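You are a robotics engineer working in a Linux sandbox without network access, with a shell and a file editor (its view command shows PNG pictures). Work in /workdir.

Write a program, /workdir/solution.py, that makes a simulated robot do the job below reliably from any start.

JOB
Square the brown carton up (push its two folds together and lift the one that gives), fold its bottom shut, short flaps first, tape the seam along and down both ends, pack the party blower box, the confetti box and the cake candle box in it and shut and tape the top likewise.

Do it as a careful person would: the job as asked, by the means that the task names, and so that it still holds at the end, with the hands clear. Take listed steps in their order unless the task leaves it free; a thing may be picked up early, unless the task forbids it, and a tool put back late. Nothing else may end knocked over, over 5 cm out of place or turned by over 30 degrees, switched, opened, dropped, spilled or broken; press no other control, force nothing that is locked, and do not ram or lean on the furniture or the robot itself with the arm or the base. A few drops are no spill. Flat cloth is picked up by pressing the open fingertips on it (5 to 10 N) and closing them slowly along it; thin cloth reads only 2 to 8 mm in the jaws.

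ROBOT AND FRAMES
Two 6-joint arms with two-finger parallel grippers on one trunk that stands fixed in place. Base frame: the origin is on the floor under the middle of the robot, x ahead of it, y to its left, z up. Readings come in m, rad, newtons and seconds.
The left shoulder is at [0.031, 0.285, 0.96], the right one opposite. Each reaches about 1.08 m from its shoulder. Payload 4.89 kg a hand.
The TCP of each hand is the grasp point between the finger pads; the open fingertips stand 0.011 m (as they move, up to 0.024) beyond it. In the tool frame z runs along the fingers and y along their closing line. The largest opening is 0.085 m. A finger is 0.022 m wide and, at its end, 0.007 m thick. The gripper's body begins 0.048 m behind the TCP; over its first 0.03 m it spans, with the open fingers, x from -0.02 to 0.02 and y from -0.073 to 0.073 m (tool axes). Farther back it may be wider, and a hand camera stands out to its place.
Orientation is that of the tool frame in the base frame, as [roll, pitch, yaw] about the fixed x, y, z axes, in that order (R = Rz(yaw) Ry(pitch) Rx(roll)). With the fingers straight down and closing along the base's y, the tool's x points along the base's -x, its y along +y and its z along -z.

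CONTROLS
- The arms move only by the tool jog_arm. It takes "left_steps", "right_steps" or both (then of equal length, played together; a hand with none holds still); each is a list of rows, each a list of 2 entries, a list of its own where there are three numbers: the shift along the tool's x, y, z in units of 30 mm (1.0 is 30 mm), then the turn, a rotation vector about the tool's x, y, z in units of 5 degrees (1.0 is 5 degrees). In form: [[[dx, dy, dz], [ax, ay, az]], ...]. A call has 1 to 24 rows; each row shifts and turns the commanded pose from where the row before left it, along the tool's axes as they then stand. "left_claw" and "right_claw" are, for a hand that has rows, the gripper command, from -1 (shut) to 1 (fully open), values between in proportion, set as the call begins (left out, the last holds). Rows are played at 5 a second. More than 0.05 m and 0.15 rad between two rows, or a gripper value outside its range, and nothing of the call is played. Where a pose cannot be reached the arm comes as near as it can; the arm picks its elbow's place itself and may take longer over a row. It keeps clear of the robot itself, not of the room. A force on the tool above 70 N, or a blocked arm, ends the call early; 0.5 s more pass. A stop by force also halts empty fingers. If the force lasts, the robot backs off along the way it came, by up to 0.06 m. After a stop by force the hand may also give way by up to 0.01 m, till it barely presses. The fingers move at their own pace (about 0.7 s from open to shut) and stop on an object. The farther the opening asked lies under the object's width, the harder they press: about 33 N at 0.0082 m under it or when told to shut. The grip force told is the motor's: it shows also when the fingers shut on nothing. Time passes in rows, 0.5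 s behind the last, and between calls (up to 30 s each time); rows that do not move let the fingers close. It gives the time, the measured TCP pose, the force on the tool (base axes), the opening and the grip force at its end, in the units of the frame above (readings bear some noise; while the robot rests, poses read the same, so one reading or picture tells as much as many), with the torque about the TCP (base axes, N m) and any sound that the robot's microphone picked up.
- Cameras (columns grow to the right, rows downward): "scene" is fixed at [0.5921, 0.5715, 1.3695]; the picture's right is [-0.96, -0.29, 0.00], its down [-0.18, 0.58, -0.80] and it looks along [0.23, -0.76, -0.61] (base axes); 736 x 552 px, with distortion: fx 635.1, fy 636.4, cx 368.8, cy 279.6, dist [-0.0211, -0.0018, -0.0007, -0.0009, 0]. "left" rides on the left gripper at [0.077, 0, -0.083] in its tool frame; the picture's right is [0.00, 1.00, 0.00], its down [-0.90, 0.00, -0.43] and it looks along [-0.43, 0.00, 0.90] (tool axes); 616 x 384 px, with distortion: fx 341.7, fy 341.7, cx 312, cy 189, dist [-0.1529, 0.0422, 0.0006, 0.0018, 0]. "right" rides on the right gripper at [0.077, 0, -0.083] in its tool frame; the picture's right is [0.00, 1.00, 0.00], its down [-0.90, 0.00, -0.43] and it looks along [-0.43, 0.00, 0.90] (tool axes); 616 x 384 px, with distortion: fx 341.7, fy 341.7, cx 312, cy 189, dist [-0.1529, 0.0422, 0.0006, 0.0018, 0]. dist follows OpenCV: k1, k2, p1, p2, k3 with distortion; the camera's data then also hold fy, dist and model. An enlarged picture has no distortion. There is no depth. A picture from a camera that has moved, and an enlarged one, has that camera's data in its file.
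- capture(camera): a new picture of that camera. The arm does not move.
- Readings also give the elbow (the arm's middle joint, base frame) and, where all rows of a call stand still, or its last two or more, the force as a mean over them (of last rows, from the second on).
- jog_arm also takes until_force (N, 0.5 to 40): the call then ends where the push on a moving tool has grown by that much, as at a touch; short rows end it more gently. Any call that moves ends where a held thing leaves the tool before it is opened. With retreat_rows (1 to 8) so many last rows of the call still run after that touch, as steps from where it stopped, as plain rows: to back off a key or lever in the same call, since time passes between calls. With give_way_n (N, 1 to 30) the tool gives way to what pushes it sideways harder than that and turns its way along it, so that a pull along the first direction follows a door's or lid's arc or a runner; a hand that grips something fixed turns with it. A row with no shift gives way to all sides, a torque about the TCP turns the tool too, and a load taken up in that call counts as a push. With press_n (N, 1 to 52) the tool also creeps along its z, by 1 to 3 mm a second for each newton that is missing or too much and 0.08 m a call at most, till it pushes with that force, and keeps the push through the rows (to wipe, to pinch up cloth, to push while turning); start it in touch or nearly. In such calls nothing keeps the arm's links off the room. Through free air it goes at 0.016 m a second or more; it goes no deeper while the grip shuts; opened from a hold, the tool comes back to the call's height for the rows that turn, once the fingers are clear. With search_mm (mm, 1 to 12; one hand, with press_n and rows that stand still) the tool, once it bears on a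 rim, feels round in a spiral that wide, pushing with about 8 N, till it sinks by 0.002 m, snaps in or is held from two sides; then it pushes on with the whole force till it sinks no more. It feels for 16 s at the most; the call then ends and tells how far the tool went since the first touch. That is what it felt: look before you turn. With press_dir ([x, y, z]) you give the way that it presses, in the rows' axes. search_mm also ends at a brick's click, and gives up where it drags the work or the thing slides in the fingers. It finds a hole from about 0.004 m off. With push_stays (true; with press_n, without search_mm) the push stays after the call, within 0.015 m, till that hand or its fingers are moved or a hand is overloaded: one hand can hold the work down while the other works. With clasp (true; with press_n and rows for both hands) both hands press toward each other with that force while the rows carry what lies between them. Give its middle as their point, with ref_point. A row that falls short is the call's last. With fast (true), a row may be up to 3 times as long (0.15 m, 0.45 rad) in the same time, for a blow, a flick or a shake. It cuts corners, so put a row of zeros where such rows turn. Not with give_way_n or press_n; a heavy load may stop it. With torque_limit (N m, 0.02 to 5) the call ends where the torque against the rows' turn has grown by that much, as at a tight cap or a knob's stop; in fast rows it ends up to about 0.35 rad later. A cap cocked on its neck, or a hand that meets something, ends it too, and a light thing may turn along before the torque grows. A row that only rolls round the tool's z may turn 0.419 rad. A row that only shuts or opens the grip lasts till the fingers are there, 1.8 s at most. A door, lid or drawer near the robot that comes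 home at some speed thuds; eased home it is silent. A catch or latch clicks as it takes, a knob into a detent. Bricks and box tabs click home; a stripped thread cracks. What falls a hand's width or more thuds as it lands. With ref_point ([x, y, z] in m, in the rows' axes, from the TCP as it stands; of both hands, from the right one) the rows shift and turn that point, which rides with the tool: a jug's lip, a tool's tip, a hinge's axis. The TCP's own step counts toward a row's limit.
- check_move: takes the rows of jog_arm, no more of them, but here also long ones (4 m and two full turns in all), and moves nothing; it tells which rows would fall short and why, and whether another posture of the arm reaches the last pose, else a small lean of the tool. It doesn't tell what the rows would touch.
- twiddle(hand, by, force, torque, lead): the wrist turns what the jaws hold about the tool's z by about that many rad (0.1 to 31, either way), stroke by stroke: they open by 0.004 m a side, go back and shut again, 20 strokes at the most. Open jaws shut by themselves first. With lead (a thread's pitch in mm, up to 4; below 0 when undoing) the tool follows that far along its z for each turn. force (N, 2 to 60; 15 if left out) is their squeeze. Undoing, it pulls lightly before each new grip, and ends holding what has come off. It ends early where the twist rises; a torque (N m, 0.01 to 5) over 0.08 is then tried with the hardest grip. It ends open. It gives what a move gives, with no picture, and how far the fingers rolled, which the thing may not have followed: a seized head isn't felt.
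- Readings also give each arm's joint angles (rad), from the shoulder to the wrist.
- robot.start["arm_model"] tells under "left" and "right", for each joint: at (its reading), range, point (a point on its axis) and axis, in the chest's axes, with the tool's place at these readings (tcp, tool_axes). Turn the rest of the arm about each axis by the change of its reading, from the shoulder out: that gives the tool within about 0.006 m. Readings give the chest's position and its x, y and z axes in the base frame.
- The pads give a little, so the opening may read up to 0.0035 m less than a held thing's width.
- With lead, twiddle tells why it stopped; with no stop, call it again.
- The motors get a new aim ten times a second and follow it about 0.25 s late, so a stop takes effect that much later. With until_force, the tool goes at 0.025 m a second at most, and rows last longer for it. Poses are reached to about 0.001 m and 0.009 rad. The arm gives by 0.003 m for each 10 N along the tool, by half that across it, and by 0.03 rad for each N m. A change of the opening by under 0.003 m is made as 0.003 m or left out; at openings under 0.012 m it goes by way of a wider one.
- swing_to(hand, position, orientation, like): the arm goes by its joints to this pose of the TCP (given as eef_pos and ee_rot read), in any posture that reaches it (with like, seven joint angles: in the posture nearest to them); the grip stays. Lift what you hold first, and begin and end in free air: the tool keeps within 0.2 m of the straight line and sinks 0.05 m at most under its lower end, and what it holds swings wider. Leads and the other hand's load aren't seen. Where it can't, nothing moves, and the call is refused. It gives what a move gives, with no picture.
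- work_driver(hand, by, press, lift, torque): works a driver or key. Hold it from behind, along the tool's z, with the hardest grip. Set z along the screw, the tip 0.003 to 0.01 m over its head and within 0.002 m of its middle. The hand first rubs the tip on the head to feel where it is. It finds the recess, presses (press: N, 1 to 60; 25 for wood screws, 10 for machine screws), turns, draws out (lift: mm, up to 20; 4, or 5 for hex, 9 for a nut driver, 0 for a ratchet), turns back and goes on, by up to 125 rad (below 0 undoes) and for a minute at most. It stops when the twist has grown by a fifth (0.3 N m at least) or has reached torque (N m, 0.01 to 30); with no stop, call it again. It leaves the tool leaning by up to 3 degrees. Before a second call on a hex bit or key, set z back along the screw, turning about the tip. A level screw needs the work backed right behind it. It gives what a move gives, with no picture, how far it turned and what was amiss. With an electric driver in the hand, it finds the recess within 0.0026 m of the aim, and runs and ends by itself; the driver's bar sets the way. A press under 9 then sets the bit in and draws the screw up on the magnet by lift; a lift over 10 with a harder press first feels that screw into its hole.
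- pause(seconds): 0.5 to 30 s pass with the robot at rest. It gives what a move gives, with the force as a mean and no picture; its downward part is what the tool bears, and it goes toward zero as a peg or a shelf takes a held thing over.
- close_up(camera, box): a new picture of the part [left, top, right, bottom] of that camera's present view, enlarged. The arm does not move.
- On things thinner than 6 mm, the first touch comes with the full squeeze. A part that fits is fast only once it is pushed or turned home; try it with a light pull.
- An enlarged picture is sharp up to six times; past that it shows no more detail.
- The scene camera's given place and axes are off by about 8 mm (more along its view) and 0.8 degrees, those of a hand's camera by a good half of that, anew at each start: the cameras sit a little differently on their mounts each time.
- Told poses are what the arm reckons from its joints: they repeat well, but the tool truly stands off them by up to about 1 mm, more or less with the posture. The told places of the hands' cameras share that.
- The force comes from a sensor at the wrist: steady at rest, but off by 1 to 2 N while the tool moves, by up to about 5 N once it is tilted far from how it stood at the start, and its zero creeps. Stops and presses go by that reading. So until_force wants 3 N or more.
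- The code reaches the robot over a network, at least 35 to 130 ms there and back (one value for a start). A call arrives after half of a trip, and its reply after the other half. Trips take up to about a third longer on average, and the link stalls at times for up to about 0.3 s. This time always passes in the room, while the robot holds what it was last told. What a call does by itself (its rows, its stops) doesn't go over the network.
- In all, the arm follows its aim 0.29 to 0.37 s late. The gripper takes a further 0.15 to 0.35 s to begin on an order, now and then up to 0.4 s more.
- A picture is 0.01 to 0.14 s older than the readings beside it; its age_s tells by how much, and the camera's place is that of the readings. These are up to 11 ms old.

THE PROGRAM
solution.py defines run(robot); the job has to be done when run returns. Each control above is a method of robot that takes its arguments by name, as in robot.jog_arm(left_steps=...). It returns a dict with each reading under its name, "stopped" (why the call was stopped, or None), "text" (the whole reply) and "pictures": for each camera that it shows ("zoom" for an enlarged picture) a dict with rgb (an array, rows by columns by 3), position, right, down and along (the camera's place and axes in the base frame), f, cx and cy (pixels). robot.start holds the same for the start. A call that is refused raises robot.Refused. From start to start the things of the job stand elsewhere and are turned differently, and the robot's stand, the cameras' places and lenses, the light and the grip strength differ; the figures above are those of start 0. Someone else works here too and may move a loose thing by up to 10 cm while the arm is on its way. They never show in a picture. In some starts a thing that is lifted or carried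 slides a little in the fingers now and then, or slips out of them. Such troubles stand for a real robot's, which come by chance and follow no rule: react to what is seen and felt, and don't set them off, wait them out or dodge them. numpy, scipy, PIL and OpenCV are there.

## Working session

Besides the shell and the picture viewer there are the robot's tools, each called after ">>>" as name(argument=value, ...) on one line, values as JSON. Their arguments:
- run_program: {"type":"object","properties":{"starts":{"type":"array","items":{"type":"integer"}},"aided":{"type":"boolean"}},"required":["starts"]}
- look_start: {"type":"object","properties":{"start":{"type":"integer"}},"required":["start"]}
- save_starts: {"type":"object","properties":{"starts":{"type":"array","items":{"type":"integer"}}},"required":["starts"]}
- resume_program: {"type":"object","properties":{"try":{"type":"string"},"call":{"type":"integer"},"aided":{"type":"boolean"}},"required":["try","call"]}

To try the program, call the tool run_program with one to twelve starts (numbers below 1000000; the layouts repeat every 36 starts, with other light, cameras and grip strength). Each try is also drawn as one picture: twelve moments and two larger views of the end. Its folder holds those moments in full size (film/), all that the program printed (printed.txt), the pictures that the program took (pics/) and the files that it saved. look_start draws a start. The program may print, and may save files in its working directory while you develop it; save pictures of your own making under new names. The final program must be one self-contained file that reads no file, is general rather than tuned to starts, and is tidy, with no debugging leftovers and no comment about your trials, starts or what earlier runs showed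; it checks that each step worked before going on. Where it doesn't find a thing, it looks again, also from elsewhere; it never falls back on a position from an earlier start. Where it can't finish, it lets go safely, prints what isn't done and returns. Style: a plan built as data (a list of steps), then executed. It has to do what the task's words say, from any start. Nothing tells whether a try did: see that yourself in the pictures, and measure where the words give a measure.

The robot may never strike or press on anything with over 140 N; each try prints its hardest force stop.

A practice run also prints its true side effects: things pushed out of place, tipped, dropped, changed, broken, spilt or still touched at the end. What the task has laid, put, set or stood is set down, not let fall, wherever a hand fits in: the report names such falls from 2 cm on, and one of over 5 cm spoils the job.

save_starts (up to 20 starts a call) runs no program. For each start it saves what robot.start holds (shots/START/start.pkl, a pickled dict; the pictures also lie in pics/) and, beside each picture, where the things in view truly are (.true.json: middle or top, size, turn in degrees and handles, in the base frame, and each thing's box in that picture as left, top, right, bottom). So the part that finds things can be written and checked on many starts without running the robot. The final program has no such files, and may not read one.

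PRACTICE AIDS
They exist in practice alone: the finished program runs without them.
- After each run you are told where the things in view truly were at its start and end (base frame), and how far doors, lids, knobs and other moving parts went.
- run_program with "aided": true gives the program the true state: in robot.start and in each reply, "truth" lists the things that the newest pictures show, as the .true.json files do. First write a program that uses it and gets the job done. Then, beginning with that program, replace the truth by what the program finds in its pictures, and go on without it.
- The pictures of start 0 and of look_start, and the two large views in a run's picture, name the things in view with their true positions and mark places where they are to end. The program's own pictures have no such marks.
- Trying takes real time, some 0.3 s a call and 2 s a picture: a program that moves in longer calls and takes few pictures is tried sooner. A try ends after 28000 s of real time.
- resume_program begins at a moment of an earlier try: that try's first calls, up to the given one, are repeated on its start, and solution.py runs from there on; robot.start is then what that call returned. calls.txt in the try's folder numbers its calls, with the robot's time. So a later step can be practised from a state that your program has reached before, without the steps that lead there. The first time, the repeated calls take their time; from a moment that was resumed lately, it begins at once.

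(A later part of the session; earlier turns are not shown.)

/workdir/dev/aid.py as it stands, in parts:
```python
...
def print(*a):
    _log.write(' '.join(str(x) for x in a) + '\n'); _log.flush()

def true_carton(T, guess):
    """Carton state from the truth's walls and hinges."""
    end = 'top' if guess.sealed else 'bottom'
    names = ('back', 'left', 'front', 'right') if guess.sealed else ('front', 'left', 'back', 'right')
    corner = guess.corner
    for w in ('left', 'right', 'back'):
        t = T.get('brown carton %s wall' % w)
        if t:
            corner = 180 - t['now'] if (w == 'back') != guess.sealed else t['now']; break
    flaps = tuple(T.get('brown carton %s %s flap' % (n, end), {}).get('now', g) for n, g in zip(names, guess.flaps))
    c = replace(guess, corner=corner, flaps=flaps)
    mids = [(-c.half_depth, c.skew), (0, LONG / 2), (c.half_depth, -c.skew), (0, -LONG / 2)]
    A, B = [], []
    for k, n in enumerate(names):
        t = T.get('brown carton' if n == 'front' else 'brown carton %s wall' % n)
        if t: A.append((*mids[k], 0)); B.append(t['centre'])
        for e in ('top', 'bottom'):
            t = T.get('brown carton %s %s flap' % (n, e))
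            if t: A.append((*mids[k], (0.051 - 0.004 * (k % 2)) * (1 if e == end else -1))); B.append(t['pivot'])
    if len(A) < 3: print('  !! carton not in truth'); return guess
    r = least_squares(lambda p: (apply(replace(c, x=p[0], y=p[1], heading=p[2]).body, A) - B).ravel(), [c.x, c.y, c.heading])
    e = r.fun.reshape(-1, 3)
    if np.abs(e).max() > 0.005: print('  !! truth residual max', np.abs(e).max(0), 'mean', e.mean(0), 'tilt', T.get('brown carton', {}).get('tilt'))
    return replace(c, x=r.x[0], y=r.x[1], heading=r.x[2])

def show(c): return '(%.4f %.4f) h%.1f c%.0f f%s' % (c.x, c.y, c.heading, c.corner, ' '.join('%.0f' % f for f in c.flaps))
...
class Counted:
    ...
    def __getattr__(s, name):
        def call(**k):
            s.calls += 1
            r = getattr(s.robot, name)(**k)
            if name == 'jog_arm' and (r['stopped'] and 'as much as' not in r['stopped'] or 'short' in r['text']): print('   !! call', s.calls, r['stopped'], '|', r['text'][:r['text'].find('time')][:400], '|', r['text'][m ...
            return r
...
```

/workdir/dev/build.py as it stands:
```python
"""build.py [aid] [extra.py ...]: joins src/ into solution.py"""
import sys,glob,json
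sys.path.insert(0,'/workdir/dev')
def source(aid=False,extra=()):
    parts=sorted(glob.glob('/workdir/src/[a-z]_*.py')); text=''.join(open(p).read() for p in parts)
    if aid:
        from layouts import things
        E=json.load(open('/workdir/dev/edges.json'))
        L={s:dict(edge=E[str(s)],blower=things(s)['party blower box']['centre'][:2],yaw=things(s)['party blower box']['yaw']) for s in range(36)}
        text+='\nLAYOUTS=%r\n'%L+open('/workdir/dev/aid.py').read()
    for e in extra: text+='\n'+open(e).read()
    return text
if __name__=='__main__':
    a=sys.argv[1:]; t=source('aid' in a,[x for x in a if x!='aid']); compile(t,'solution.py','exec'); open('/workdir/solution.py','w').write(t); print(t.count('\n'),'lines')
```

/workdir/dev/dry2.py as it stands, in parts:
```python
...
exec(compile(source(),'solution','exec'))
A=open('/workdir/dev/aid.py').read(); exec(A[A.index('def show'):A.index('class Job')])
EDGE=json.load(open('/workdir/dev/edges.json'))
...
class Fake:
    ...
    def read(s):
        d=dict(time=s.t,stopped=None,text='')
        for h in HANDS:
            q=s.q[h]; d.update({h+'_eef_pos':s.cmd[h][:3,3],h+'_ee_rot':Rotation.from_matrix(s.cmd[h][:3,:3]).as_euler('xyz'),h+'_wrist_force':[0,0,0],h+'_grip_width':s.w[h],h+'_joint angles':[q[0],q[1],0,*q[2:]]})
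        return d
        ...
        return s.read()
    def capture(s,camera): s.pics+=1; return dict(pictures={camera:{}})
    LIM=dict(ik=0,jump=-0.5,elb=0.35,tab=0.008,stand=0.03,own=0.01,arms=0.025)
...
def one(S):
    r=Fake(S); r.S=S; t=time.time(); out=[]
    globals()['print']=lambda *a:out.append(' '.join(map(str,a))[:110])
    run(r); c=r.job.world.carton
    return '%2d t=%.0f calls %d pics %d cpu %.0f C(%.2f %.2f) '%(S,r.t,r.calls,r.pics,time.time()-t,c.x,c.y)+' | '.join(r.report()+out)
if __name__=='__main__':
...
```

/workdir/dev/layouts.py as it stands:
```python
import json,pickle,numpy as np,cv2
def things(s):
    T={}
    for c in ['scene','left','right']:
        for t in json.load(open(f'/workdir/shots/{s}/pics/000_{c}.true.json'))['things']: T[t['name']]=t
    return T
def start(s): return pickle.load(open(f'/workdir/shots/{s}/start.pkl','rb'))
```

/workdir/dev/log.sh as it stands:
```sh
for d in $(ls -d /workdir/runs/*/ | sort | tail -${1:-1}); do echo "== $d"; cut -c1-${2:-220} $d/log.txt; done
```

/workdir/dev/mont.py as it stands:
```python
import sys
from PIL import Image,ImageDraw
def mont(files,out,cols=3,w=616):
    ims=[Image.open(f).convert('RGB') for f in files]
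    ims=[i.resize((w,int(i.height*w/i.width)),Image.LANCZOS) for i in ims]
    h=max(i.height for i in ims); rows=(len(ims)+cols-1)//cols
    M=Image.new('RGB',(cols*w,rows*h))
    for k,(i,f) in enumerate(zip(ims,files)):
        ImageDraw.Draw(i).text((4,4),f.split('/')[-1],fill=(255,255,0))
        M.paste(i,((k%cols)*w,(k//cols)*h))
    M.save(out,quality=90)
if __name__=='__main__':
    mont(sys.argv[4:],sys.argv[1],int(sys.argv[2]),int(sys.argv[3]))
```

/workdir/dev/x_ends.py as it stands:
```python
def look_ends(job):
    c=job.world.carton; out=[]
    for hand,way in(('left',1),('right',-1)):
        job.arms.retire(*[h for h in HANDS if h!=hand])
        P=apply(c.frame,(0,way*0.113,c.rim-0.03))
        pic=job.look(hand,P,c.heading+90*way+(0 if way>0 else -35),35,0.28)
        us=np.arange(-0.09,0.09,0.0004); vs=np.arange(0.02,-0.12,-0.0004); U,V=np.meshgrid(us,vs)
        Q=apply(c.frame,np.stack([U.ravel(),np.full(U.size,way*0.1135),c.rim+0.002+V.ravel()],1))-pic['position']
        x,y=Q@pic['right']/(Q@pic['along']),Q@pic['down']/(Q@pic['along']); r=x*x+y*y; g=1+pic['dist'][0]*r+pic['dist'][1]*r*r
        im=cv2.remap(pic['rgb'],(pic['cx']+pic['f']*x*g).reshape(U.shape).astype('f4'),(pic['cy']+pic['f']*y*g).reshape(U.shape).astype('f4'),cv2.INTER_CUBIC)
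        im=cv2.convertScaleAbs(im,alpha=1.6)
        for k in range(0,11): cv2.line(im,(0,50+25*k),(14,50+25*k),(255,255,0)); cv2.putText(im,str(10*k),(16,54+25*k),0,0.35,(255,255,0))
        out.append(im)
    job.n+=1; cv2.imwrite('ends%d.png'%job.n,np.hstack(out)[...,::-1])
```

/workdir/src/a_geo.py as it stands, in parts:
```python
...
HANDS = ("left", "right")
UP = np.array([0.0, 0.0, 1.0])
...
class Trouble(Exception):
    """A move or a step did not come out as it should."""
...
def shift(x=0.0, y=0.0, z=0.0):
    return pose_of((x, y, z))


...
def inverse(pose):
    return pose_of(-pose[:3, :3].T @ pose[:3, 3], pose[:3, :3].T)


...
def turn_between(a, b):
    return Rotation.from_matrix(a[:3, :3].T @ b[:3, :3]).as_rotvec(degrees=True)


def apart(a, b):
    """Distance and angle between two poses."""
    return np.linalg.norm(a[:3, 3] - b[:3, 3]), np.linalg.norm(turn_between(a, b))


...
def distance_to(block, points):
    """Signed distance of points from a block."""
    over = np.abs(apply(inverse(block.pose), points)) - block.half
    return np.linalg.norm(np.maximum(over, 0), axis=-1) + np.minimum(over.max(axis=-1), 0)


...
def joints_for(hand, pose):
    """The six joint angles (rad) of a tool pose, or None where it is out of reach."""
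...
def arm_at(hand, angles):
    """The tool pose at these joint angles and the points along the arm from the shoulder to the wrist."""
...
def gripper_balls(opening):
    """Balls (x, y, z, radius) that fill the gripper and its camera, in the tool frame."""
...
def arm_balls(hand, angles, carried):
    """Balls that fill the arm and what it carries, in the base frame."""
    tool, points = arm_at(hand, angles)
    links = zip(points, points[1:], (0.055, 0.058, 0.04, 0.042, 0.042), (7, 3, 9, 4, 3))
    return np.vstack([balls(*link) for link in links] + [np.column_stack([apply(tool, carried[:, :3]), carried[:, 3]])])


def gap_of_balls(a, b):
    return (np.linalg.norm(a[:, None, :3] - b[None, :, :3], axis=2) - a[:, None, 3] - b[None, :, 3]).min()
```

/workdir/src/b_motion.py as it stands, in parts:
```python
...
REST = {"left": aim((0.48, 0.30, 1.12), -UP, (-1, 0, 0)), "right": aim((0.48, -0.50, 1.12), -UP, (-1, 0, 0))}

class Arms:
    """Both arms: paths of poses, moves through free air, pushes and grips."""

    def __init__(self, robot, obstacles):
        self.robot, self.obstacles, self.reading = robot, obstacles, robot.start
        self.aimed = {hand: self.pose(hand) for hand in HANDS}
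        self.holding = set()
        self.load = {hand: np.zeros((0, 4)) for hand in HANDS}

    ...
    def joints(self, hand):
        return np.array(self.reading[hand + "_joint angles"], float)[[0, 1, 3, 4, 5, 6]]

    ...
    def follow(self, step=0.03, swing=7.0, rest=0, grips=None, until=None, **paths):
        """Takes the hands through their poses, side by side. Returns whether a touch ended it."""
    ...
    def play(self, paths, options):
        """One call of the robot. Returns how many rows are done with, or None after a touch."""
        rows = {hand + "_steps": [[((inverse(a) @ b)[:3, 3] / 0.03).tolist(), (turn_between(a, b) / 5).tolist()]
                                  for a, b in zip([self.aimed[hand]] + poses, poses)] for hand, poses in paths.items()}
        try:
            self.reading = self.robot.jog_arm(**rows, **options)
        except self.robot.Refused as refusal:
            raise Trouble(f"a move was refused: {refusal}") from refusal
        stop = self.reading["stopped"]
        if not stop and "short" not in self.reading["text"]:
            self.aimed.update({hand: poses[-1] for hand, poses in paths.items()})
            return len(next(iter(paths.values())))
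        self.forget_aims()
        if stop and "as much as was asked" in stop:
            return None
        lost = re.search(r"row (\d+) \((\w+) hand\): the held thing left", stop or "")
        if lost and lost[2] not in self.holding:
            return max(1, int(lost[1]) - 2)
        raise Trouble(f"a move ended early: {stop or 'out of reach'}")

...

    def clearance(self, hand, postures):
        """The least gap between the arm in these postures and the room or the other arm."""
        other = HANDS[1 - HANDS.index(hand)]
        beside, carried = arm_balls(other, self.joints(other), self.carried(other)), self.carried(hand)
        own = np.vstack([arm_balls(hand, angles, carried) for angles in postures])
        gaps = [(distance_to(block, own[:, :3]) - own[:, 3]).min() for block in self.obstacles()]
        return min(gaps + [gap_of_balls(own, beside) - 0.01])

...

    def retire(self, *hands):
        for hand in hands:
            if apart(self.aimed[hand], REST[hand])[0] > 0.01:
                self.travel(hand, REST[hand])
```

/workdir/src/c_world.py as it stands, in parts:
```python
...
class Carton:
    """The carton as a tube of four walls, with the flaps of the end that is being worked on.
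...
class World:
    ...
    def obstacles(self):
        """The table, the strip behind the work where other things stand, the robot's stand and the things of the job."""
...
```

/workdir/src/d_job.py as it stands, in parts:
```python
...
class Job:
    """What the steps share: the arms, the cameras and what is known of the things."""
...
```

```bash
cd /workdir; cat > dev/x_t.py <<'E'
def run(robot):
    job=Job(robot); arms=job.arms
    job.world.carton=Carton(0.7030,-0.2273,50.1,90.0,lying=False); job.world.edge=0.58
    G=gripper_balls(0.04)
    play=arms.play
    def p(paths,o):
        B=arm_balls('right',arms.joints('right'),G); print('right',arms.joints('right'),'left',arms.joints('left'))
        for i,x in enumerate(paths['left']):
            q=joints_for('left',x); A=arm_balls('left',q,G); D=np.linalg.norm(A[:,None,:3]-B[None,:,:3],axis=2)-A[:,None,3]-B[None,:,3]
            a,b=np.unravel_index(D.argmin(),D.shape); print(i+1,x[:3,3],q,'%.3f'%D.min(),a,b)
        try: return play(paths,o)
        finally: print(arms.reading['text'])
    arms.play=p
    arms.retire('left')
E
python3 dev/build.py aid dev/x_t.py
```

```text
1173 lines
```

>>> resume_program(try="045_start9", call=80)

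```text
start 9: the program crashed; ended at 175 s after 1 calls; force stops 0; side effects: none; picture: runs/048_start9/film.png
truly, at the start (base frame, m): brown carton middle [0.78, -0.185, 0.742], turned -90.0 degrees; party blower box middle [0.714, 0.096, 0.768], turned -5.0 degrees; brown carton inside top [0.735, -0.185, 0.818], turned -90.0 degrees; confetti box middle [0.719, 0.191, 0.767], turned -1.0 degrees; cake candle box middle [0.709, 0.001, 0.763], turned -5.0 degrees; brown carton back bottom flap middle [0.691, -0.335, 0.751], turned to 0.0 degrees (shut 90.0, open 0.0); brown carton back wall middle [0.78, -0.335, 0.751], turned to 178.0 degrees (shut 90.0, open 0.0); order board middle [0.714, 0.096, 0.745], turned -3.0 degrees; red tape gun middle [0.791, -0.58, 0.769], turned 0.0 degrees; brown carton back top flap middle [0.869, -0.335, 0.751], turned to 0.0 degrees (shut 90.0, open 0.0); brown carton front bottom flap middle [0.691, -0.185, 0.742], turned to 0.0 degrees (shut 90.0, open 0.0); brown carton left bottom flap middle [0.695, -0.15, 0.748], turned to 0.0 degrees (shut 90.0, open 0.0); brown carton left wall middle [0.78, -0.15, 0.748], turned to 2.0 degrees (shut 90.0, open 0.0); brown carton front top flap middle [0.869, -0.185, 0.742], turned to 0.0 degrees (shut 90.0, open 0.0); brown carton left top flap middle [0.865, -0.15, 0.748], turned to 0.0 degrees (shut 90.0, open 0.0)
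truly, at the end (base frame, m): brown carton middle [0.647, -0.278, 0.866], turned -40.0 degrees; party blower box middle [0.714, 0.096, 0.768], turned -5.0 degrees; brown carton inside top [0.697, -0.219, 0.911], turned -40.0 degrees; confetti box middle [0.719, 0.191, 0.767], turned -1.0 degrees; cake candle box middle [0.709, 0.001, 0.763], turned -5.0 degrees; brown carton back bottom flap middle [0.754, -0.167, 0.955], turned to -0.5 degrees (shut 90.0, open 0.0); brown carton left bottom flap middle [0.615, -0.151, 0.951], turned to 0.4 degrees (shut 90.0, open 0.0); brown carton right bottom flap middle [0.786, -0.294, 0.951], turned to -0.0 degrees (shut 90.0, open 0.0); brown carton front bottom flap middle [0.647, -0.278, 0.955], turned to 0.2 degrees (shut 90.0, open 0.0); brown carton back wall middle [0.754, -0.167, 0.866], turned to 93.9 degrees (shut 90.0, open 0.0); brown carton left wall middle [0.615, -0.15, 0.866], turned to 86.1 degrees (shut 90.0, open 0.0); brown carton right wall middle [0.786, -0.294, 0.866], turned to 86.1 degrees (shut 90.0, open 0.0); brown carton back top flap middle [0.754, -0.167, 0.778], turned to 0.1 degrees (shut 90.0, open 0.0); brown carton left top flap middle [0.614, -0.15, 0.782], turned to -0.9 degrees (shut 90.0, open 0.0); brown carton right top flap middle [0.786, -0.294, 0.782], turned to 0.7 degrees (shut 90.0, open 0.0); brown carton front top flap middle [0.647, -0.278, 0.778], turned to 0.2 degrees (shut 90.0, open 0.0)
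truly, parts that move: brown carton back bottom flap turns from 90 (shut) to 0 (open) degrees: 0 at the start, -0.5 to 1.1 on the way, -0.5 at the end; brown carton back wall turns from 90 (shut) to 0 (open) degrees: 178 at the start, 45 to 178 on the way, 93.9 at the end; brown carton back top flap turns from 90 (shut) to 0 (open) degrees: 0 at the start, 0 to 0.1 on the way, 0.1 at the end; brown carton front bottom flap turns from 90 (shut) to 0 (open) degrees: 0 at the start, 0 to 0.2 on the way, 0.2 at the end; brown carton left bottom flap turns from 90 (shut) to 0 (open) degrees: 0 at the start, 0 to 0.4 on the way, 0.4 at the end; brown carton left wall turns from 90 (shut) to 0 (open) degrees: 2 at the start, 2 to 135 on the way, 86.1 at the end; brown carton front top flap turns from 90 (shut) to 0 (open) degrees: 0 at the start, -0.1 to 1.2 on the way, 0.2 at the end; brown carton left top flap turns from 90 (shut) to 0 (open) degrees: 0 at the start, -0.9 to 0 on the way, -0.9 at the end
Traceback (most recent call last):
  File "solution.py", line 1173, in run
    arms.retire('left')
    ~~~~~~~~~~~^^^^^^^^
  File "solution.py", line 350, in retire
    self.travel(hand, REST[hand])
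    ~~~~~~~~~~~^^^^^^^^^^^^^^^^^^
  File "solution.py", line 345, in travel
    self.follow(step=0.045, swing=8.3, grips=None if grip is None else {hand: grip}, **{hand: kept[1:] + [goal]})
    ~~~~~~~~~~~^^^^^^^^^^^^^^^^^^^^^^^^^^^^^^^^^^^^^^^^^^^^^^^^^^^^^^^^^^^^^^^^^^^^^^^^^^^^^^^^^^^^^^^^^^^^^^^^^^
  File "solution.py", line 245, in follow
    played = self.play({hand: poses[:24] for hand, poses in ahead.items()}, options)
  File "solution.py", line 1170, in p
    try: return play(paths,o)
                ~~~~^^^^^^^^^
  File "solution.py", line 269, in play
    raise Trouble(f"a move ended early: {stop or 'out of reach'}")
<run_path>.Trouble: a move ended early: out of reach
```

```bash
cd /workdir; bash dev/log.sh 1 200 | grep -v '^right_\|chest\|!!' | head -60
```

```text
== /workdir/runs/048_start9/
right [ 0.168  0.576  1.051  1.632  1.574 -2.276] left [1.051 0.85  1.492 2.932 2.449 0.857]
1 [ 0.4934 -0.2118  0.9156] [1.0359 0.8051 1.5141 2.9208 2.4396 0.8409] 0.058 26 3
2 [ 0.4987 -0.2023  0.9367] [1.0215 0.7612 1.5328 2.9076 2.4303 0.8243] 0.055 26 3
3 [ 0.503  -0.1912  0.957 ] [1.007  0.7164 1.5548 2.8966 2.4211 0.808 ] 0.053 26 4
4 [ 0.5074 -0.1801  0.9773] [0.9921 0.6724 1.5736 2.8832 2.4116 0.7916] 0.047 26 4
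5 [ 0.5105 -0.1679  0.9966] [0.9776 0.6276 1.5955 2.8722 2.4024 0.7754] 0.046 26 4
6 [ 0.5135 -0.1557  1.016 ] [0.9626 0.5835 1.6144 2.8588 2.3929 0.759 ] 0.048 26 4
7 [ 0.5153 -0.1426  1.0343] [0.9482 0.5389 1.6362 2.8477 2.3837 0.7427] 0.048 26 5
8 [ 0.517  -0.1295  1.0525] [0.9332 0.4947 1.6552 2.8344 2.3741 0.7263] 0.048 26 5
9 [ 0.5179 -0.1017  1.0869] [0.9037 0.4059 1.696  2.8101 2.3554 0.6936] 0.060 26 5
10 [ 0.5161 -0.0727  1.1188] [0.8743 0.3171 1.7368 2.7857 2.3367 0.6609] 0.072 26 7
11 [ 0.5117 -0.043   1.148 ] [0.8448 0.2283 1.7777 2.7613 2.318  0.6282] 0.093 26 7
12 [ 0.5049 -0.0128  1.1746] [0.8154 0.1394 1.8185 2.7369 2.2993 0.5955] 0.120 26 7
13 [0.523  0.0149 1.1667] [0.7446 0.1129 1.8162 2.6432 2.2386 0.5431] 0.143 26 7
14 [0.5371 0.0442 1.1587] [0.6739 0.0863 1.814  2.5494 2.1779 0.4907] 0.172 26 7
15 [0.5472 0.0744 1.1508] [0.6032 0.0597 1.8118 2.4557 2.1172 0.4383] 0.203 26 7
16 [0.5531 0.1051 1.1433] [0.5324 0.0331 1.8095 2.3619 2.0564 0.3859] 0.225 46 22
17 [0.555  0.1355 1.1365] [0.4617 0.0065 1.8073 2.2682 1.9957 0.3334] 0.249 46 22
18 [0.553  0.1651 1.1304] [ 0.3909 -0.0201  1.8051  2.1745  1.935   0.281 ] 0.274 46 22
19 [0.5473 0.1934 1.1253] [ 0.3202 -0.0467  1.8028  2.0807  1.8743  0.2286] 0.299 46 32
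20 [0.5385 0.2199 1.1214] [ 0.2495 -0.0733  1.8006  1.987   1.8136  0.1762] 0.324 46 32
21 [0.5268 0.244  1.1188] [ 0.1787 -0.0998  1.7984  1.8933  1.7529  0.1238] 0.349 46 32
22 [0.5128 0.2656 1.1177] [ 0.108  -0.1264  1.7961  1.7995  1.6922  0.0713] 0.374 46 32
23 [0.497  0.2843 1.118 ] [ 0.0372 -0.153   1.7939  1.7058  1.6315  0.0189] 0.396 46 22
24 [0.48 0.3  1.12] [-0.0335 -0.1796  1.7916  1.612   1.5708 -0.0335] 0.417 46 22
left_elbow: [0.1719, 0.259, 1.3372]
left hand out of reach, approached as far as the arm can: row 9 (row 9: the arm would meet the other arm; short by 0.036 m and 0.0 rad)
time: 175.4
left_eef_pos: [0.5173, -0.1245, 1.0594]
left_ee_rot: [-3.14, 1.004, -3.049]
left_wrist_force: [-2.0, -4.8, -0.6]
left_torque: [0.42, -0.25, 0.5]
left_grip_width: 0.03
left_gripper_force: 0.0
left_joint angles: [0.929, 0.478, 0.0, 1.662, 2.829, 2.372, 0.719]
left_elbow: [0.1719, 0.259, 1.3372]
left hand out of reach, approached as far as the arm can: row 9 (row 9: the arm would meet the other arm; short by 0.036 m and 0.0 rad)
left joints allow a turn about the tool's z of: [3.665, -2.269]
```

```bash
cd /workdir; python3 - <<'E'
p='src/b_motion.py'; t=open(p).read()
a=t.index('    def clearance(self'); b=t.index('    def retire(')
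t=t[:a]+'''    def gaps(self, hand, postures):
        """The least gaps between the arm in these postures and the room, and between it and the other arm."""
        other = HANDS[1 - HANDS.index(hand)]
        beside, carried = arm_balls(other, self.joints(other), self.carried(other)), self.carried(hand)
        own = np.vstack([arm_balls(hand, angles, carried) for angles in postures])
        room = min((distance_to(block, own[:, :3]) - own[:, 3]).min() for block in self.obstacles())
        return room, gap_of_balls(own, beside) - 0.01

    def fits(self, hand, pose, gap=0.02):
        angles = joints_for(hand, pose)
        return angles is not None and min(self.gaps(hand, [angles])) > gap

    def allowed(self, hand, postures):
        """Whether the robot itself finds the arm clear of the other one along this way."""
        picks = np.unique(np.linspace(0, len(postures) - 1, 24).round().astype(int))
        rows = rows_along([self.aimed[hand]] + [arm_at(hand, postures[pick])[0] for pick in picks])
        try:
            return "short" not in self.robot.check_move(**{hand + "_steps": rows})["text"]
        except self.robot.Refused:
            return False

    def way_to(self, hand, goal):
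        """Joint angles along a clear way: the straight one, or else a higher one or one by the arm's own side."""
        start, end = self.joints(hand), joints_for(hand, goal)
        if end is None:
            raise Trouble(f"the {hand} hand cannot reach where it has to go")
        wanted = min(0.035, min(self.gaps(hand, [start, end])) - 0.004)
        middle = REST[hand][:3, 3] + (0.05, 0, 0.1)

        def raised(pose, lift, share):
            return joints_for(hand, shift(*lift * UP + share * (middle - pose[:3, 3])) @ pose)

        tight, detours = [], ((0, 0), (0.06, 0), (0.12, 0.15), (0.15, 0.4), (0, 0.4), (0.1, 0.8))
        for a, b in sorted(product(range(len(detours)), repeat=2), key=sum):
            stops = [start, raised(self.pose(hand), *detours[a]) if a else start, raised(goal, *detours[b]), end]
            if any(stop is None for stop in stops):
                continue
            way = np.vstack([np.linspace(p, q, 2 + int(np.abs(q - p).max() / 0.1))[1:] for p, q in zip(stops, stops[1:])])
            room, between = self.gaps(hand, way)
            if min(room, between) < wanted:
                tight.append((min(room, between), between, way))
            elif between > 0.1 or self.allowed(hand, way):
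                return way
        for gap, between, way in sorted(tight, key=lambda found: -found[0])[:6]:
            if gap > min(wanted, 0.0) and (between > 0.1 or self.allowed(hand, way)):
                return way
        raise Trouble(f"the {hand} hand has no clear way")

    def travel(self, hand, goal, grip=None):
        """Goes through free air by the joints."""
        poses, kept = [arm_at(hand, angles)[0] for angles in self.way_to(hand, goal)], [self.aimed[hand]]
        for pose, after in zip(poses, poses[1:]):
            far, angle = apart(kept[-1], after)
            if far > 0.04 or angle > 8:
                kept.append(pose)
        self.follow(step=0.045, swing=8.3, grips=None if grip is None else {hand: grip}, **{hand: kept[1:] + [goal]})

'''+t[b:]
t=t.replace('''        rows = {hand + "_steps": [[((inverse(a) @ b)[:3, 3] / 0.03).tolist(), (turn_between(a, b) / 5).tolist()]
                                  for a, b in zip([self.aimed[hand]] + poses, poses)] for hand, poses in paths.items()}
''','''        rows = {hand + "_steps": rows_along([self.aimed[hand]] + poses) for hand, poses in paths.items()}
''')
t=t.replace('''class Arms:''','''def rows_along(poses):
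    return [[((inverse(a) @ b)[:3, 3] / 0.03).tolist(), (turn_between(a, b) / 5).tolist()] for a, b in zip(poses, poses[1:])]


class Arms:''')
open(p,'w').write(t)
p='dev/dry2.py'; t=open(p).read()
t=t.replace("    def capture(s,camera)","    def check_move(s,**k): s.checks=getattr(s,'checks',0)+1; return dict(text='')\n    def capture(s,camera)")
t=t.replace("'%2d t=%.0f calls %d pics","'%2d t=%.0f chk %d calls %d pics").replace("%(S,r.t,r.calls","%(S,r.t,getattr(r,'checks',0),r.calls")
open(p,'w').write(t)
p='dev/aid.py'; t=open(p).read()
t=t.replace("            return r\n","            if name == 'check_move' and 'short' in r['text']: print('   check', s.calls, r['text'][:150])\n            return r\n")
t=t.replace("r['text'][:r['text'].find('time')][:400], '|', r['text'][max(0, r['text'].find('short') - 150):][:400])","*[l for l in r['text'].split('\\n') if 'short' in l][:1])")
open(p,'w').write(t)
E
export OMP_NUM_THREADS=1 OPENBLAS_NUM_THREADS=1; python3 dev/dry2.py 9 15 | cut -c1-200;  python3 dev/build.py aid dev/x_ends.py
```

```text
 9 t=720 chk 7 calls 249 pics 48 cpu 4 C(0.70 -0.25) 
15 t=844 chk 5 calls 298 pics 52 cpu 7 C(0.78 -0.20) stand it up, bottom on top: relb 0.333 | make it stay square: relb 0.333 | fold the bottom's short flaps: relb 0.333
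1189 lines
```

>>> run_program(starts=[9,15], aided=true)

```text
start 9: the program crashed; ended at 270 s after 125 calls; force stops 0; side effects: party carton back bottom is still touched; party carton front bottom is still touched; picture: runs/049_start9/film.png
truly, at the start (base frame, m): brown carton middle [0.78, -0.185, 0.742], turned -90.0 degrees; party blower box middle [0.714, 0.096, 0.768], turned -5.0 degrees; brown carton inside top [0.735, -0.185, 0.818], turned -90.0 degrees; confetti box middle [0.719, 0.191, 0.767], turned -1.0 degrees; cake candle box middle [0.709, 0.001, 0.763], turned -5.0 degrees; brown carton back bottom flap middle [0.691, -0.335, 0.751], turned to 0.0 degrees (shut 90.0, open 0.0); brown carton back wall middle [0.78, -0.335, 0.751], turned to 178.0 degrees (shut 90.0, open 0.0); order board middle [0.714, 0.096, 0.745], turned -3.0 degrees; red tape gun middle [0.791, -0.58, 0.769], turned 0.0 degrees; brown carton back top flap middle [0.869, -0.335, 0.751], turned to 0.0 degrees (shut 90.0, open 0.0); brown carton front bottom flap middle [0.691, -0.185, 0.742], turned to 0.0 degrees (shut 90.0, open 0.0); brown carton left bottom flap middle [0.695, -0.15, 0.748], turned to 0.0 degrees (shut 90.0, open 0.0); brown carton left wall middle [0.78, -0.15, 0.748], turned to 2.0 degrees (shut 90.0, open 0.0); brown carton front top flap middle [0.869, -0.185, 0.742], turned to 0.0 degrees (shut 90.0, open 0.0); brown carton left top flap middle [0.865, -0.15, 0.748], turned to 0.0 degrees (shut 90.0, open 0.0)
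truly, at the end (base frame, m): brown carton middle [0.637, -0.287, 0.866], turned -41.0 degrees; party blower box middle [0.714, 0.096, 0.768], turned -5.0 degrees; brown carton inside top [0.688, -0.229, 0.911], turned -41.0 degrees; confetti box middle [0.719, 0.191, 0.767], turned -1.0 degrees; cake candle box middle [0.709, 0.001, 0.763], turned -5.0 degrees; brown carton left bottom flap middle [0.633, -0.183, 0.912], turned to 91.1 degrees (shut 90.0, open 0.0); brown carton left wall middle [0.605, -0.157, 0.866], turned to 88.5 degrees (shut 90.0, open 0.0); brown carton front bottom flap middle [0.662, -0.258, 0.917], turned to 90.4 degrees (shut 90.0, open 0.0); brown carton back bottom flap middle [0.716, -0.202, 0.917], turned to 90.4 degrees (shut 90.0, open 0.0); brown carton back wall middle [0.741, -0.173, 0.866], turned to 91.5 degrees (shut 90.0, open 0.0); brown carton right bottom flap middle [0.745, -0.278, 0.911], turned to 92.9 degrees (shut 90.0, open 0.0); brown carton left top flap middle [0.604, -0.156, 0.782], turned to -1.0 degrees (shut 90.0, open 0.0); brown carton front top flap middle [0.638, -0.286, 0.778], turned to 1.4 degrees (shut 90.0, open 0.0); brown carton back top flap middle [0.74, -0.174, 0.778], turned to 0.9 degrees (shut 90.0, open 0.0); brown carton right wall middle [0.774, -0.303, 0.866], turned to 88.5 degrees (shut 90.0, open 0.0); brown carton right top flap middle [0.773, -0.303, 0.782], turned to 0.8 degrees (shut 90.0, open 0.0)
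truly, parts that move: brown carton back bottom flap turns from 90 (shut) to 0 (open) degrees: 0 at the start, -9.5 to 90.4 on the way, 90.4 at the end; brown carton back wall turns from 90 (shut) to 0 (open) degrees: 178 at the start, 45 to 178 on the way, 91.5 at the end; brown carton back top flap turns from 90 (shut) to 0 (open) degrees: 0 at the start, -0.1 to 1 on the way, 0.9 at the end; brown carton front bottom flap turns from 90 (shut) to 0 (open) degrees: 0 at the start, -1.5 to 90.4 on the way, 90.4 at the end; brown carton left bottom flap turns from 90 (shut) to 0 (open) degrees: 0 at the start, 0 to 160.5 on the way, 91.1 at the end; brown carton left wall turns from 90 (shut) to 0 (open) degrees: 2 at the start, 2 to 135 on the way, 88.5 at the end; brown carton front top flap turns from 90 (shut) to 0 (open) degrees: 0 at the start, 0 to 2.2 on the way, 1.4 at the end; brown carton left top flap turns from 90 (shut) to 0 (open) degrees: 0 at the start, -1 to 0 on the way, -1 at the end
Traceback (most recent call last):
  File "solution.py", line 1066, in run
    step.act(job)
    ~~~~~~~~^^^^^
  File "solution.py", line 845, in tape_seam
    take_gun(job)
    ~~~~~~~~^^^^^
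  File "solution.py", line 791, in take_gun
    job.see_gun()
    ~~~~~~~~~~~^^
  File "solution.py", line 1165, in see_gun
    s.world.gun = true_gun(s.T['red tape gun']); s.keep('gun', pics)
                           ~~~^^^^^^^^^^^^^^^^
KeyError: 'red tape gun'

start 15: the program ran to its end; ended at 938 s after 407 calls; force stops 0; side effects: none; picture: runs/049_start15/film.png
truly, at the start (base frame, m): brown carton middle [0.87, -0.141, 0.742], turned -115.0 degrees; party blower box middle [0.896, 0.188, 0.768], turned -97.0 degrees; brown carton inside top [0.829, -0.122, 0.818], turned -115.0 degrees; confetti box middle [0.99, 0.178, 0.767], turned -93.0 degrees; cake candle box middle [0.801, 0.197, 0.763], turned -97.0 degrees; brown carton right bottom flap middle [0.714, -0.272, 0.744], turned to -0.0 degrees (shut 90.0, open 0.0); brown carton back bottom flap middle [0.725, -0.238, 0.751], turned to 0.0 degrees (shut 90.0, open 0.0); brown carton back wall middle [0.806, -0.276, 0.751], turned to 178.0 degrees (shut 90.0, open 0.0); brown carton back top flap middle [0.886, -0.314, 0.751], turned to 0.0 degrees (shut 90.0, open 0.0); brown carton front bottom flap middle [0.789, -0.103, 0.742], turned to 0.0 degrees (shut 90.0, open 0.0); brown carton left bottom flap middle [0.808, -0.073, 0.748], turned to 0.0 degrees (shut 90.0, open 0.0); order board middle [0.896, 0.188, 0.745], turned -95.0 degrees; brown carton left wall middle [0.885, -0.109, 0.748], turned to 2.0 degrees (shut 90.0, open 0.0)
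truly, at the end (base frame, m): brown carton middle [0.831, -0.139, 0.792], turned -39.0 degrees; cake candle box middle [0.783, -0.201, 0.822], turned -129.0 degrees
truly, parts that move: brown carton right bottom flap turns from 90 (shut) to 0 (open) degrees: -0 at the start, -0 to 172 on the way, 89.9 at the end; brown carton back bottom flap turns from 90 (shut) to 0 (open) degrees: 0 at the start, -9.4 to 90.4 on the way, 90 at the end; brown carton back wall turns from 90 (shut) to 0 (open) degrees: 178 at the start, 45 to 178 on the way, 91.3 at the end; brown carton back top flap turns from 90 (shut) to 0 (open) degrees: 0 at the start, -63 to 90.3 on the way, 90.3 at the end; brown carton front bottom flap turns from 90 (shut) to 0 (open) degrees: 0 at the start, 0 to 90.5 on the way, 90 at the end; brown carton left bottom flap turns from 90 (shut) to 0 (open) degrees: 0 at the start, 0 to 159.1 on the way, 89.7 at the end; brown carton left wall turns from 90 (shut) to 0 (open) degrees: 2 at the start, 2 to 135 on the way, 88.7 at the end; brown carton left top flap turns from 90 (shut) to 0 (open) degrees: 0 at the start, -1 to 163.9 on the way, 90 at the end
```

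```bash
cd /workdir; bash dev/log.sh 2 200
```

```text
== /workdir/runs/049_start15/
# find the things t=0 call 0
  layout 15 (0.8377 -0.2086) h-25.3 c2 f0 0 0 -0
# lay the flat carton ready t=36 call 18
  carton (0.7821 -0.2430) h-0.0 c2 f-0 0 0 -0  off guess 2.1 7.0 mm -0.0 deg
# square the carton up t=72 call 36
  carton (0.7824 -0.3040) h0.1 c42 f0 0 0 -0  off guess 0.4 2.5 mm 0.2 deg
# stand it up, bottom on top t=118 call 57
   take the flap 0.0037 21.9 [-1.4 -1.9  0.6]
  carton (0.7780 -0.2145) h50.1 c53 f0 0 0 -0  off guess -9.2 -11.6 mm 0.1 deg
# make it stay square t=148 call 70
   take the flap 0.0037 21.5 [ 0.5 -0.2 -0.6]
   !! call 76 stopped in row 13 (left hand): the held thing left the tool; the commanded pose is now the measured one |
  carton (0.7777 -0.2119) h50.2 c88 f0 0 -1 -0  off guess 1.8 1.8 mm 0.2 deg
# fold the bottom's short flaps t=187 call 87
  carton (0.7732 -0.2095) h50.3 c88 f0 85 -1 93  off guess -1.0 5.0 mm 0.1 deg
# fold the bottom's long flaps t=221 call 99
  carton (0.7670 -0.2188) h49.6 c89 f46 87 40 93  off guess -11.1 -1.1 mm -0.8 deg
# tape the bottom t=250 call 110
  carton (0.7674 -0.2198) h49.9 c89 f90 90 90 93  off guess -0.5 -1.0 mm 0.3 deg
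   take the tape gun's handle 0.0221 26.0 [-0.4 -1.3  0. ]
   !! call 142 stopped in row 3 (left hand): the held thing left the tool; the commanded pose is now the measured one |
  carton (0.7700 -0.2195) h50.9 c89 f90 91 90 93  off guess 1.9 -1.8 mm 1.0 deg
# tip the carton on its side t=400 call 173
  carton (0.7703 -0.2197) h30.5 c91 f1 -1 1 1  off guess 0.2 -0.3 mm 0.5 deg
# stand it on its bottom t=440 call 189
   take the flap 0.0092 24.0 [-0.9 -1.6 10.1]
  carton (0.7765 -0.2000) h49.9 c91 f1 -1 0 1  off guess 1.0 -1.1 mm -0.1 deg
# spread the long flaps t=472 call 203
  carton (0.7815 -0.2000) h49.2 c91 f-30 -1 -27 1  off guess 3.2 -3.8 mm -0.6 deg
# pack the party blower box t=500 call 214
  box left party blower box [0.896, 0.188, 0.768] -97.0 0 off (np.float64(0.0), np.float64(0.0))
   take the party blower box 0.0493 9.9 [ 0.4 -0.2  0.2]
  box right party blower box [0.725, 0.025, 0.757] -90.0 0 off (np.float64(0.0004999999999999449), np.float64(0.0))
   take the party blower box 0.0496 9.7 [ 0.5  0.  -1.4]
  carton (0.7815 -0.2000) h49.2 c91 f-30 -1 -27 1  off guess 0.0 0.0 mm 0.0 deg
   packed [(array([-1.,  1., 21.]), 1, 0)]
# pack the confetti box t=566 call 243
  box left confetti box [0.919, 0.198, 0.767] -89.0 0 off (np.float64(0.002667305458449452), np.float64(4.000000000000005))
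  box left confetti box [0.919, 0.198, 0.767] -89.0 0 off (np.float64(0.0), np.float64(0.0))
   take the confetti box 0.0517 10.1 [-0.4 -0.2 -0.3]
  box right confetti box [0.725, 0.024, 0.756] -90.0 0 off (np.float64(0.0009999999999999662), np.float64(0.0))
   take the confetti box 0.0513 8.6 [ 0.3  0.5 -1.3]
  carton (0.7815 -0.2000) h49.2 c91 f-30 -1 -27 1  off guess 0.0 0.0 mm 0.0 deg
   packed [(array([-1.,  1., 21.]), 1, 0), (array([-0.,  0., 55.]), 0, 0)]
# pack the cake candle box t=654 call 289
  box left cake candle box [0.801, 0.197, 0.763] -97.0 0 off (np.float64(0.0), np.float64(0.0))
   take the cake candle box 0.0439 8.5 [-0.2 -0.1  0. ]
  box right cake candle box [0.724, 0.025, 0.752] -90.0 0 off (np.float64(0.001000000000000112), np.float64(0.0))
   take the cake candle box 0.0439 7.1 [-0.6 -0.1 -0.4]
  carton (0.7815 -0.2000) h49.2 c91 f-30 -1 -27 1  off guess 0.0 0.0 mm 0.0 deg
   packed [(array([-1.,  1., 21.]), 1, 0), (array([-0.,  0., 55.]), 0, 0), (array([-1., -0., 83.]), 0, 0)]
# fold the top's short flaps t=718 call 318
  carton (0.7807 -0.2000) h49.1 c91 f-30 88 -27 88  off guess -0.5 0.6 mm -0.1 deg
   packed [(array([-1.,  1., 21.]), 1, 0), (array([-0.,  1., 55.]), 0, 0), (array([-1., -0., 83.]), 0, 0)]
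# fold the top's long flaps t=753 call 330
  carton (0.7790 -0.2015) h49.4 c91 f44 88 41 88  off guess -2.3 0.3 mm 0.3 deg
   packed [(array([-1.,  0., 21.]), 1, 0), (array([-1.,  0., 55.]), 1, 0), (array([-2., -0., 83.]), 0, 0)]
# tape the top t=783 call 341
   !! call 346 stopped in row 5 (left hand): the held thing left the tool; the commanded pose is now the measured one |
  carton (0.7792 -0.2020) h49.3 c91 f90 90 90 90  off guess -0.2 -0.5 mm -0.1 deg
   packed [(array([-1.,  1., 21.]), 1, 0), (array([-1.,  1., 55.]), 1, 0), (array([-2.,  0., 83.]), 0, 0)]
   take the tape gun's handle 0.0221 26.3 [ 0.5 -1.  -0.6]
   !! call 375 stopped in row 3 (left hand): the held thing left the tool; the commanded pose is now the measured one |
  carton (0.7845 -0.2000) h51.4 c91 f90 90 90 90  off guess 4.9 -2.7 mm 2.0 deg
   packed [(array([-1.,  1., 21.]), 1, 0), (array([-1.,  1., 54.]), 0, 0), (array([-2.,  0., 82.]), 0, 0)]
# take the hands away t=935 call 406
== /workdir/runs/049_start9/
# find the things t=0 call 0
  layout 9 (0.7800 -0.2600) h-0.0 c2 f0 0 0 -0
# lay the flat carton ready t=34 call 18
  carton (0.7802 -0.2787) h0.4 c2 f-0 0 0 -0  off guess 0.2 1.3 mm 0.4 deg
# square the carton up t=69 call 36
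  carton (0.7803 -0.3413) h0.3 c40 f0 0 0 -0  off guess -0.3 1.0 mm -0.1 deg
# stand it up, bottom on top t=116 call 57
   take the flap 0.0035 33.1 [-0.9 -0.8  0.9]
  carton (0.7025 -0.2270) h49.7 c50 f0 0 0 -0  off guess -11.4 -12.8 mm -0.3 deg
# make it stay square t=144 call 70
   take the flap 0.0035 33.3 [-0.1 -0.3  0.1]
   !! call 77 stopped in row 4 (left hand): the held thing left the tool; the commanded pose is now the measured one |
   check 82 left hand would fall short: row 5 (row 5: the arm would meet the other arm; short by 0.025 m and 0.0 rad; another posture of the arm reaches the last 
   check 83 left hand would fall short: row 5 (row 5: the arm would meet the other arm; short by 0.025 m and 0.0 rad; another posture of the arm reaches the last 
  carton (0.6995 -0.2237) h49.9 c86 f0 0 -1 -0  off guess 0.5 4.4 mm 0.2 deg
# fold the bottom's short flaps t=184 call 89
  carton (0.6950 -0.2217) h49.5 c88 f-2 85 -1 93  off guess -1.3 4.8 mm -0.5 deg
# fold the bottom's long flaps t=217 call 101
  carton (0.6885 -0.2300) h49.2 c89 f46 88 42 93  off guess -10.6 -0.5 mm -0.3 deg
# tape the bottom t=246 call 112
   !! call 116 stopped in row 5 (left hand): the held thing left the tool; the commanded pose is now the measured one |
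  carton (0.6893 -0.2300) h49.2 c88 f90 91 90 93  off guess 0.5 -0.6 mm -0.1 deg
```

View /workdir/runs/049_start15/film.png

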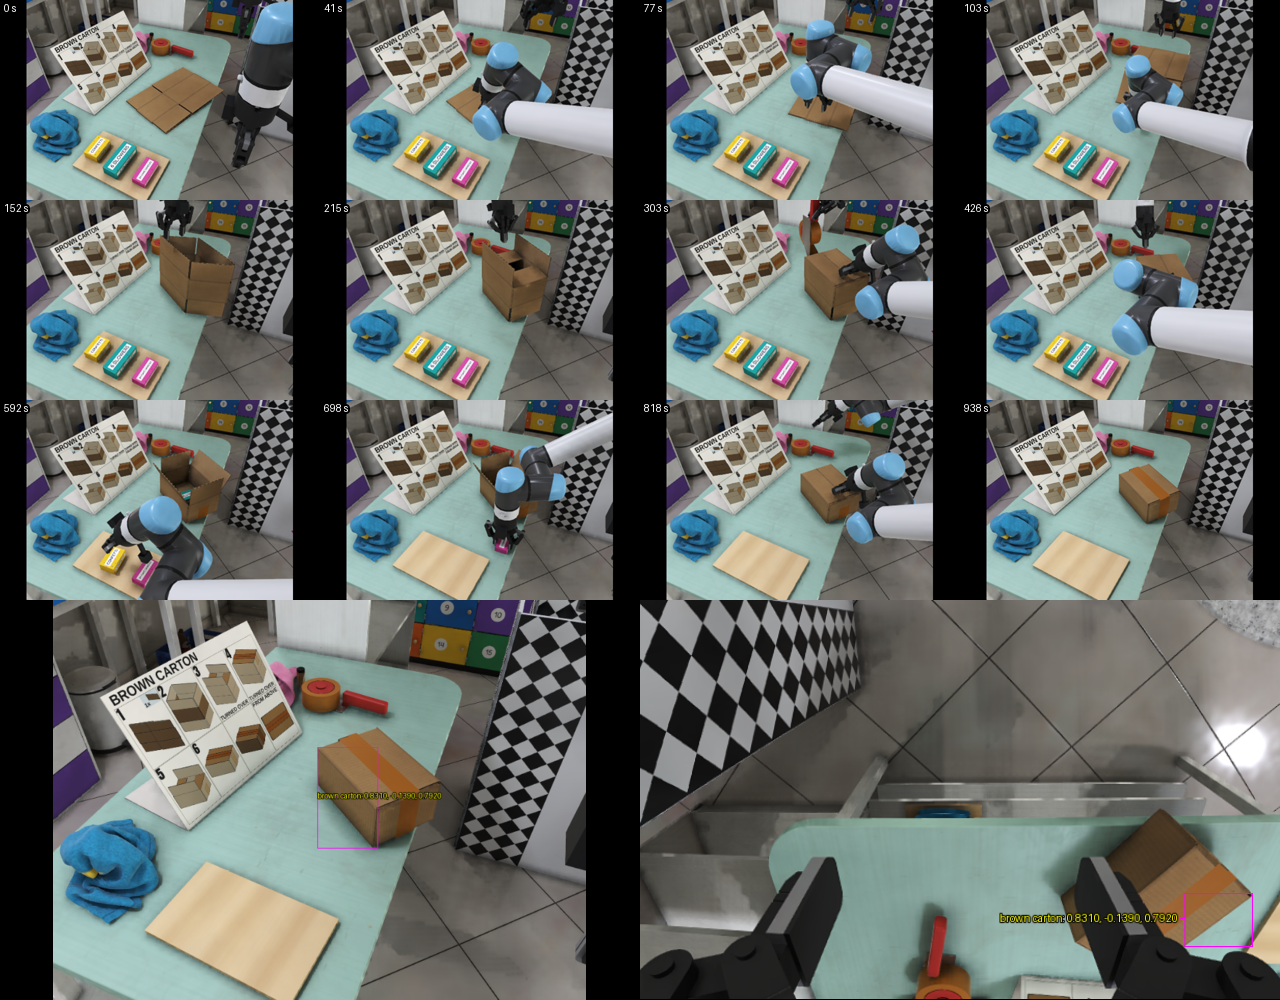

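```bash
cd /workdir; ls runs/049_start15/ends*; f=$(ls runs/049_start9/pics/*.png | tail -1); python3 dev/mont.py v/a.png 2 616 $f runs/049_start15/ends*.png
```

```text
ls: cannot access 'runs/049_start15/ends*': No such file or directory
Traceback (most recent call last):
  File "/workdir/dev/mont.py", line 13, in <module>
    mont(sys.argv[4:],sys.argv[1],int(sys.argv[2]),int(sys.argv[3]))
    ~~~~^^^^^^^^^^^^^^^^^^^^^^^^^^^^^^^^^^^^^^^^^^^^^^^^^^^^^^^^^^^^
  File "/workdir/dev/mont.py", line 4, in mont
    ims=[Image.open(f).convert('RGB') for f in files]
         ~~~~~~~~~~^^^
FileNotFoundError: [Errno 2] No such file or directory: 'runs/049_start15/ends*.png'
```

View /workdir/v/a.png

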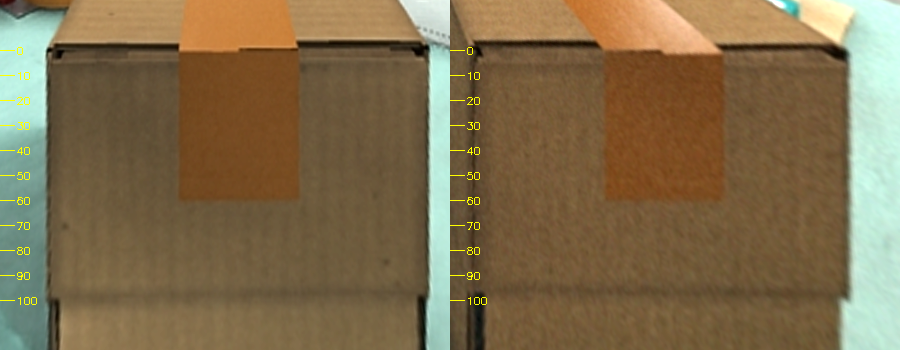

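```bash
cd /workdir; python3 dev/mont.py v/a.png 3 500 $(ls runs/049_start9/pics/*.png | tail -3)
```

```text
(no output)
```

View /workdir/v/a.png

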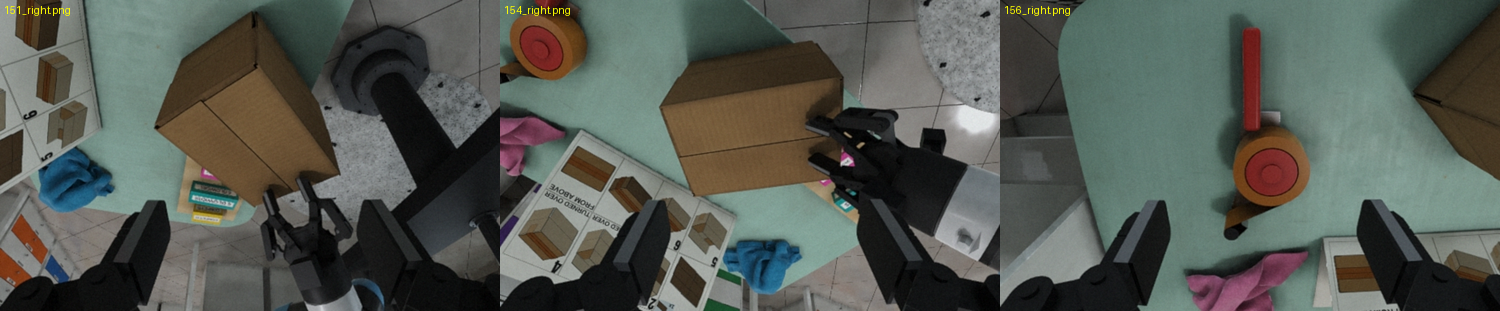

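```bash
cd /workdir; python3 dev/mont.py v/a.png 4 400 $(ls runs/049_start15/pics/*.png | sed -n '4,27p')
```

```text
(no output)
```

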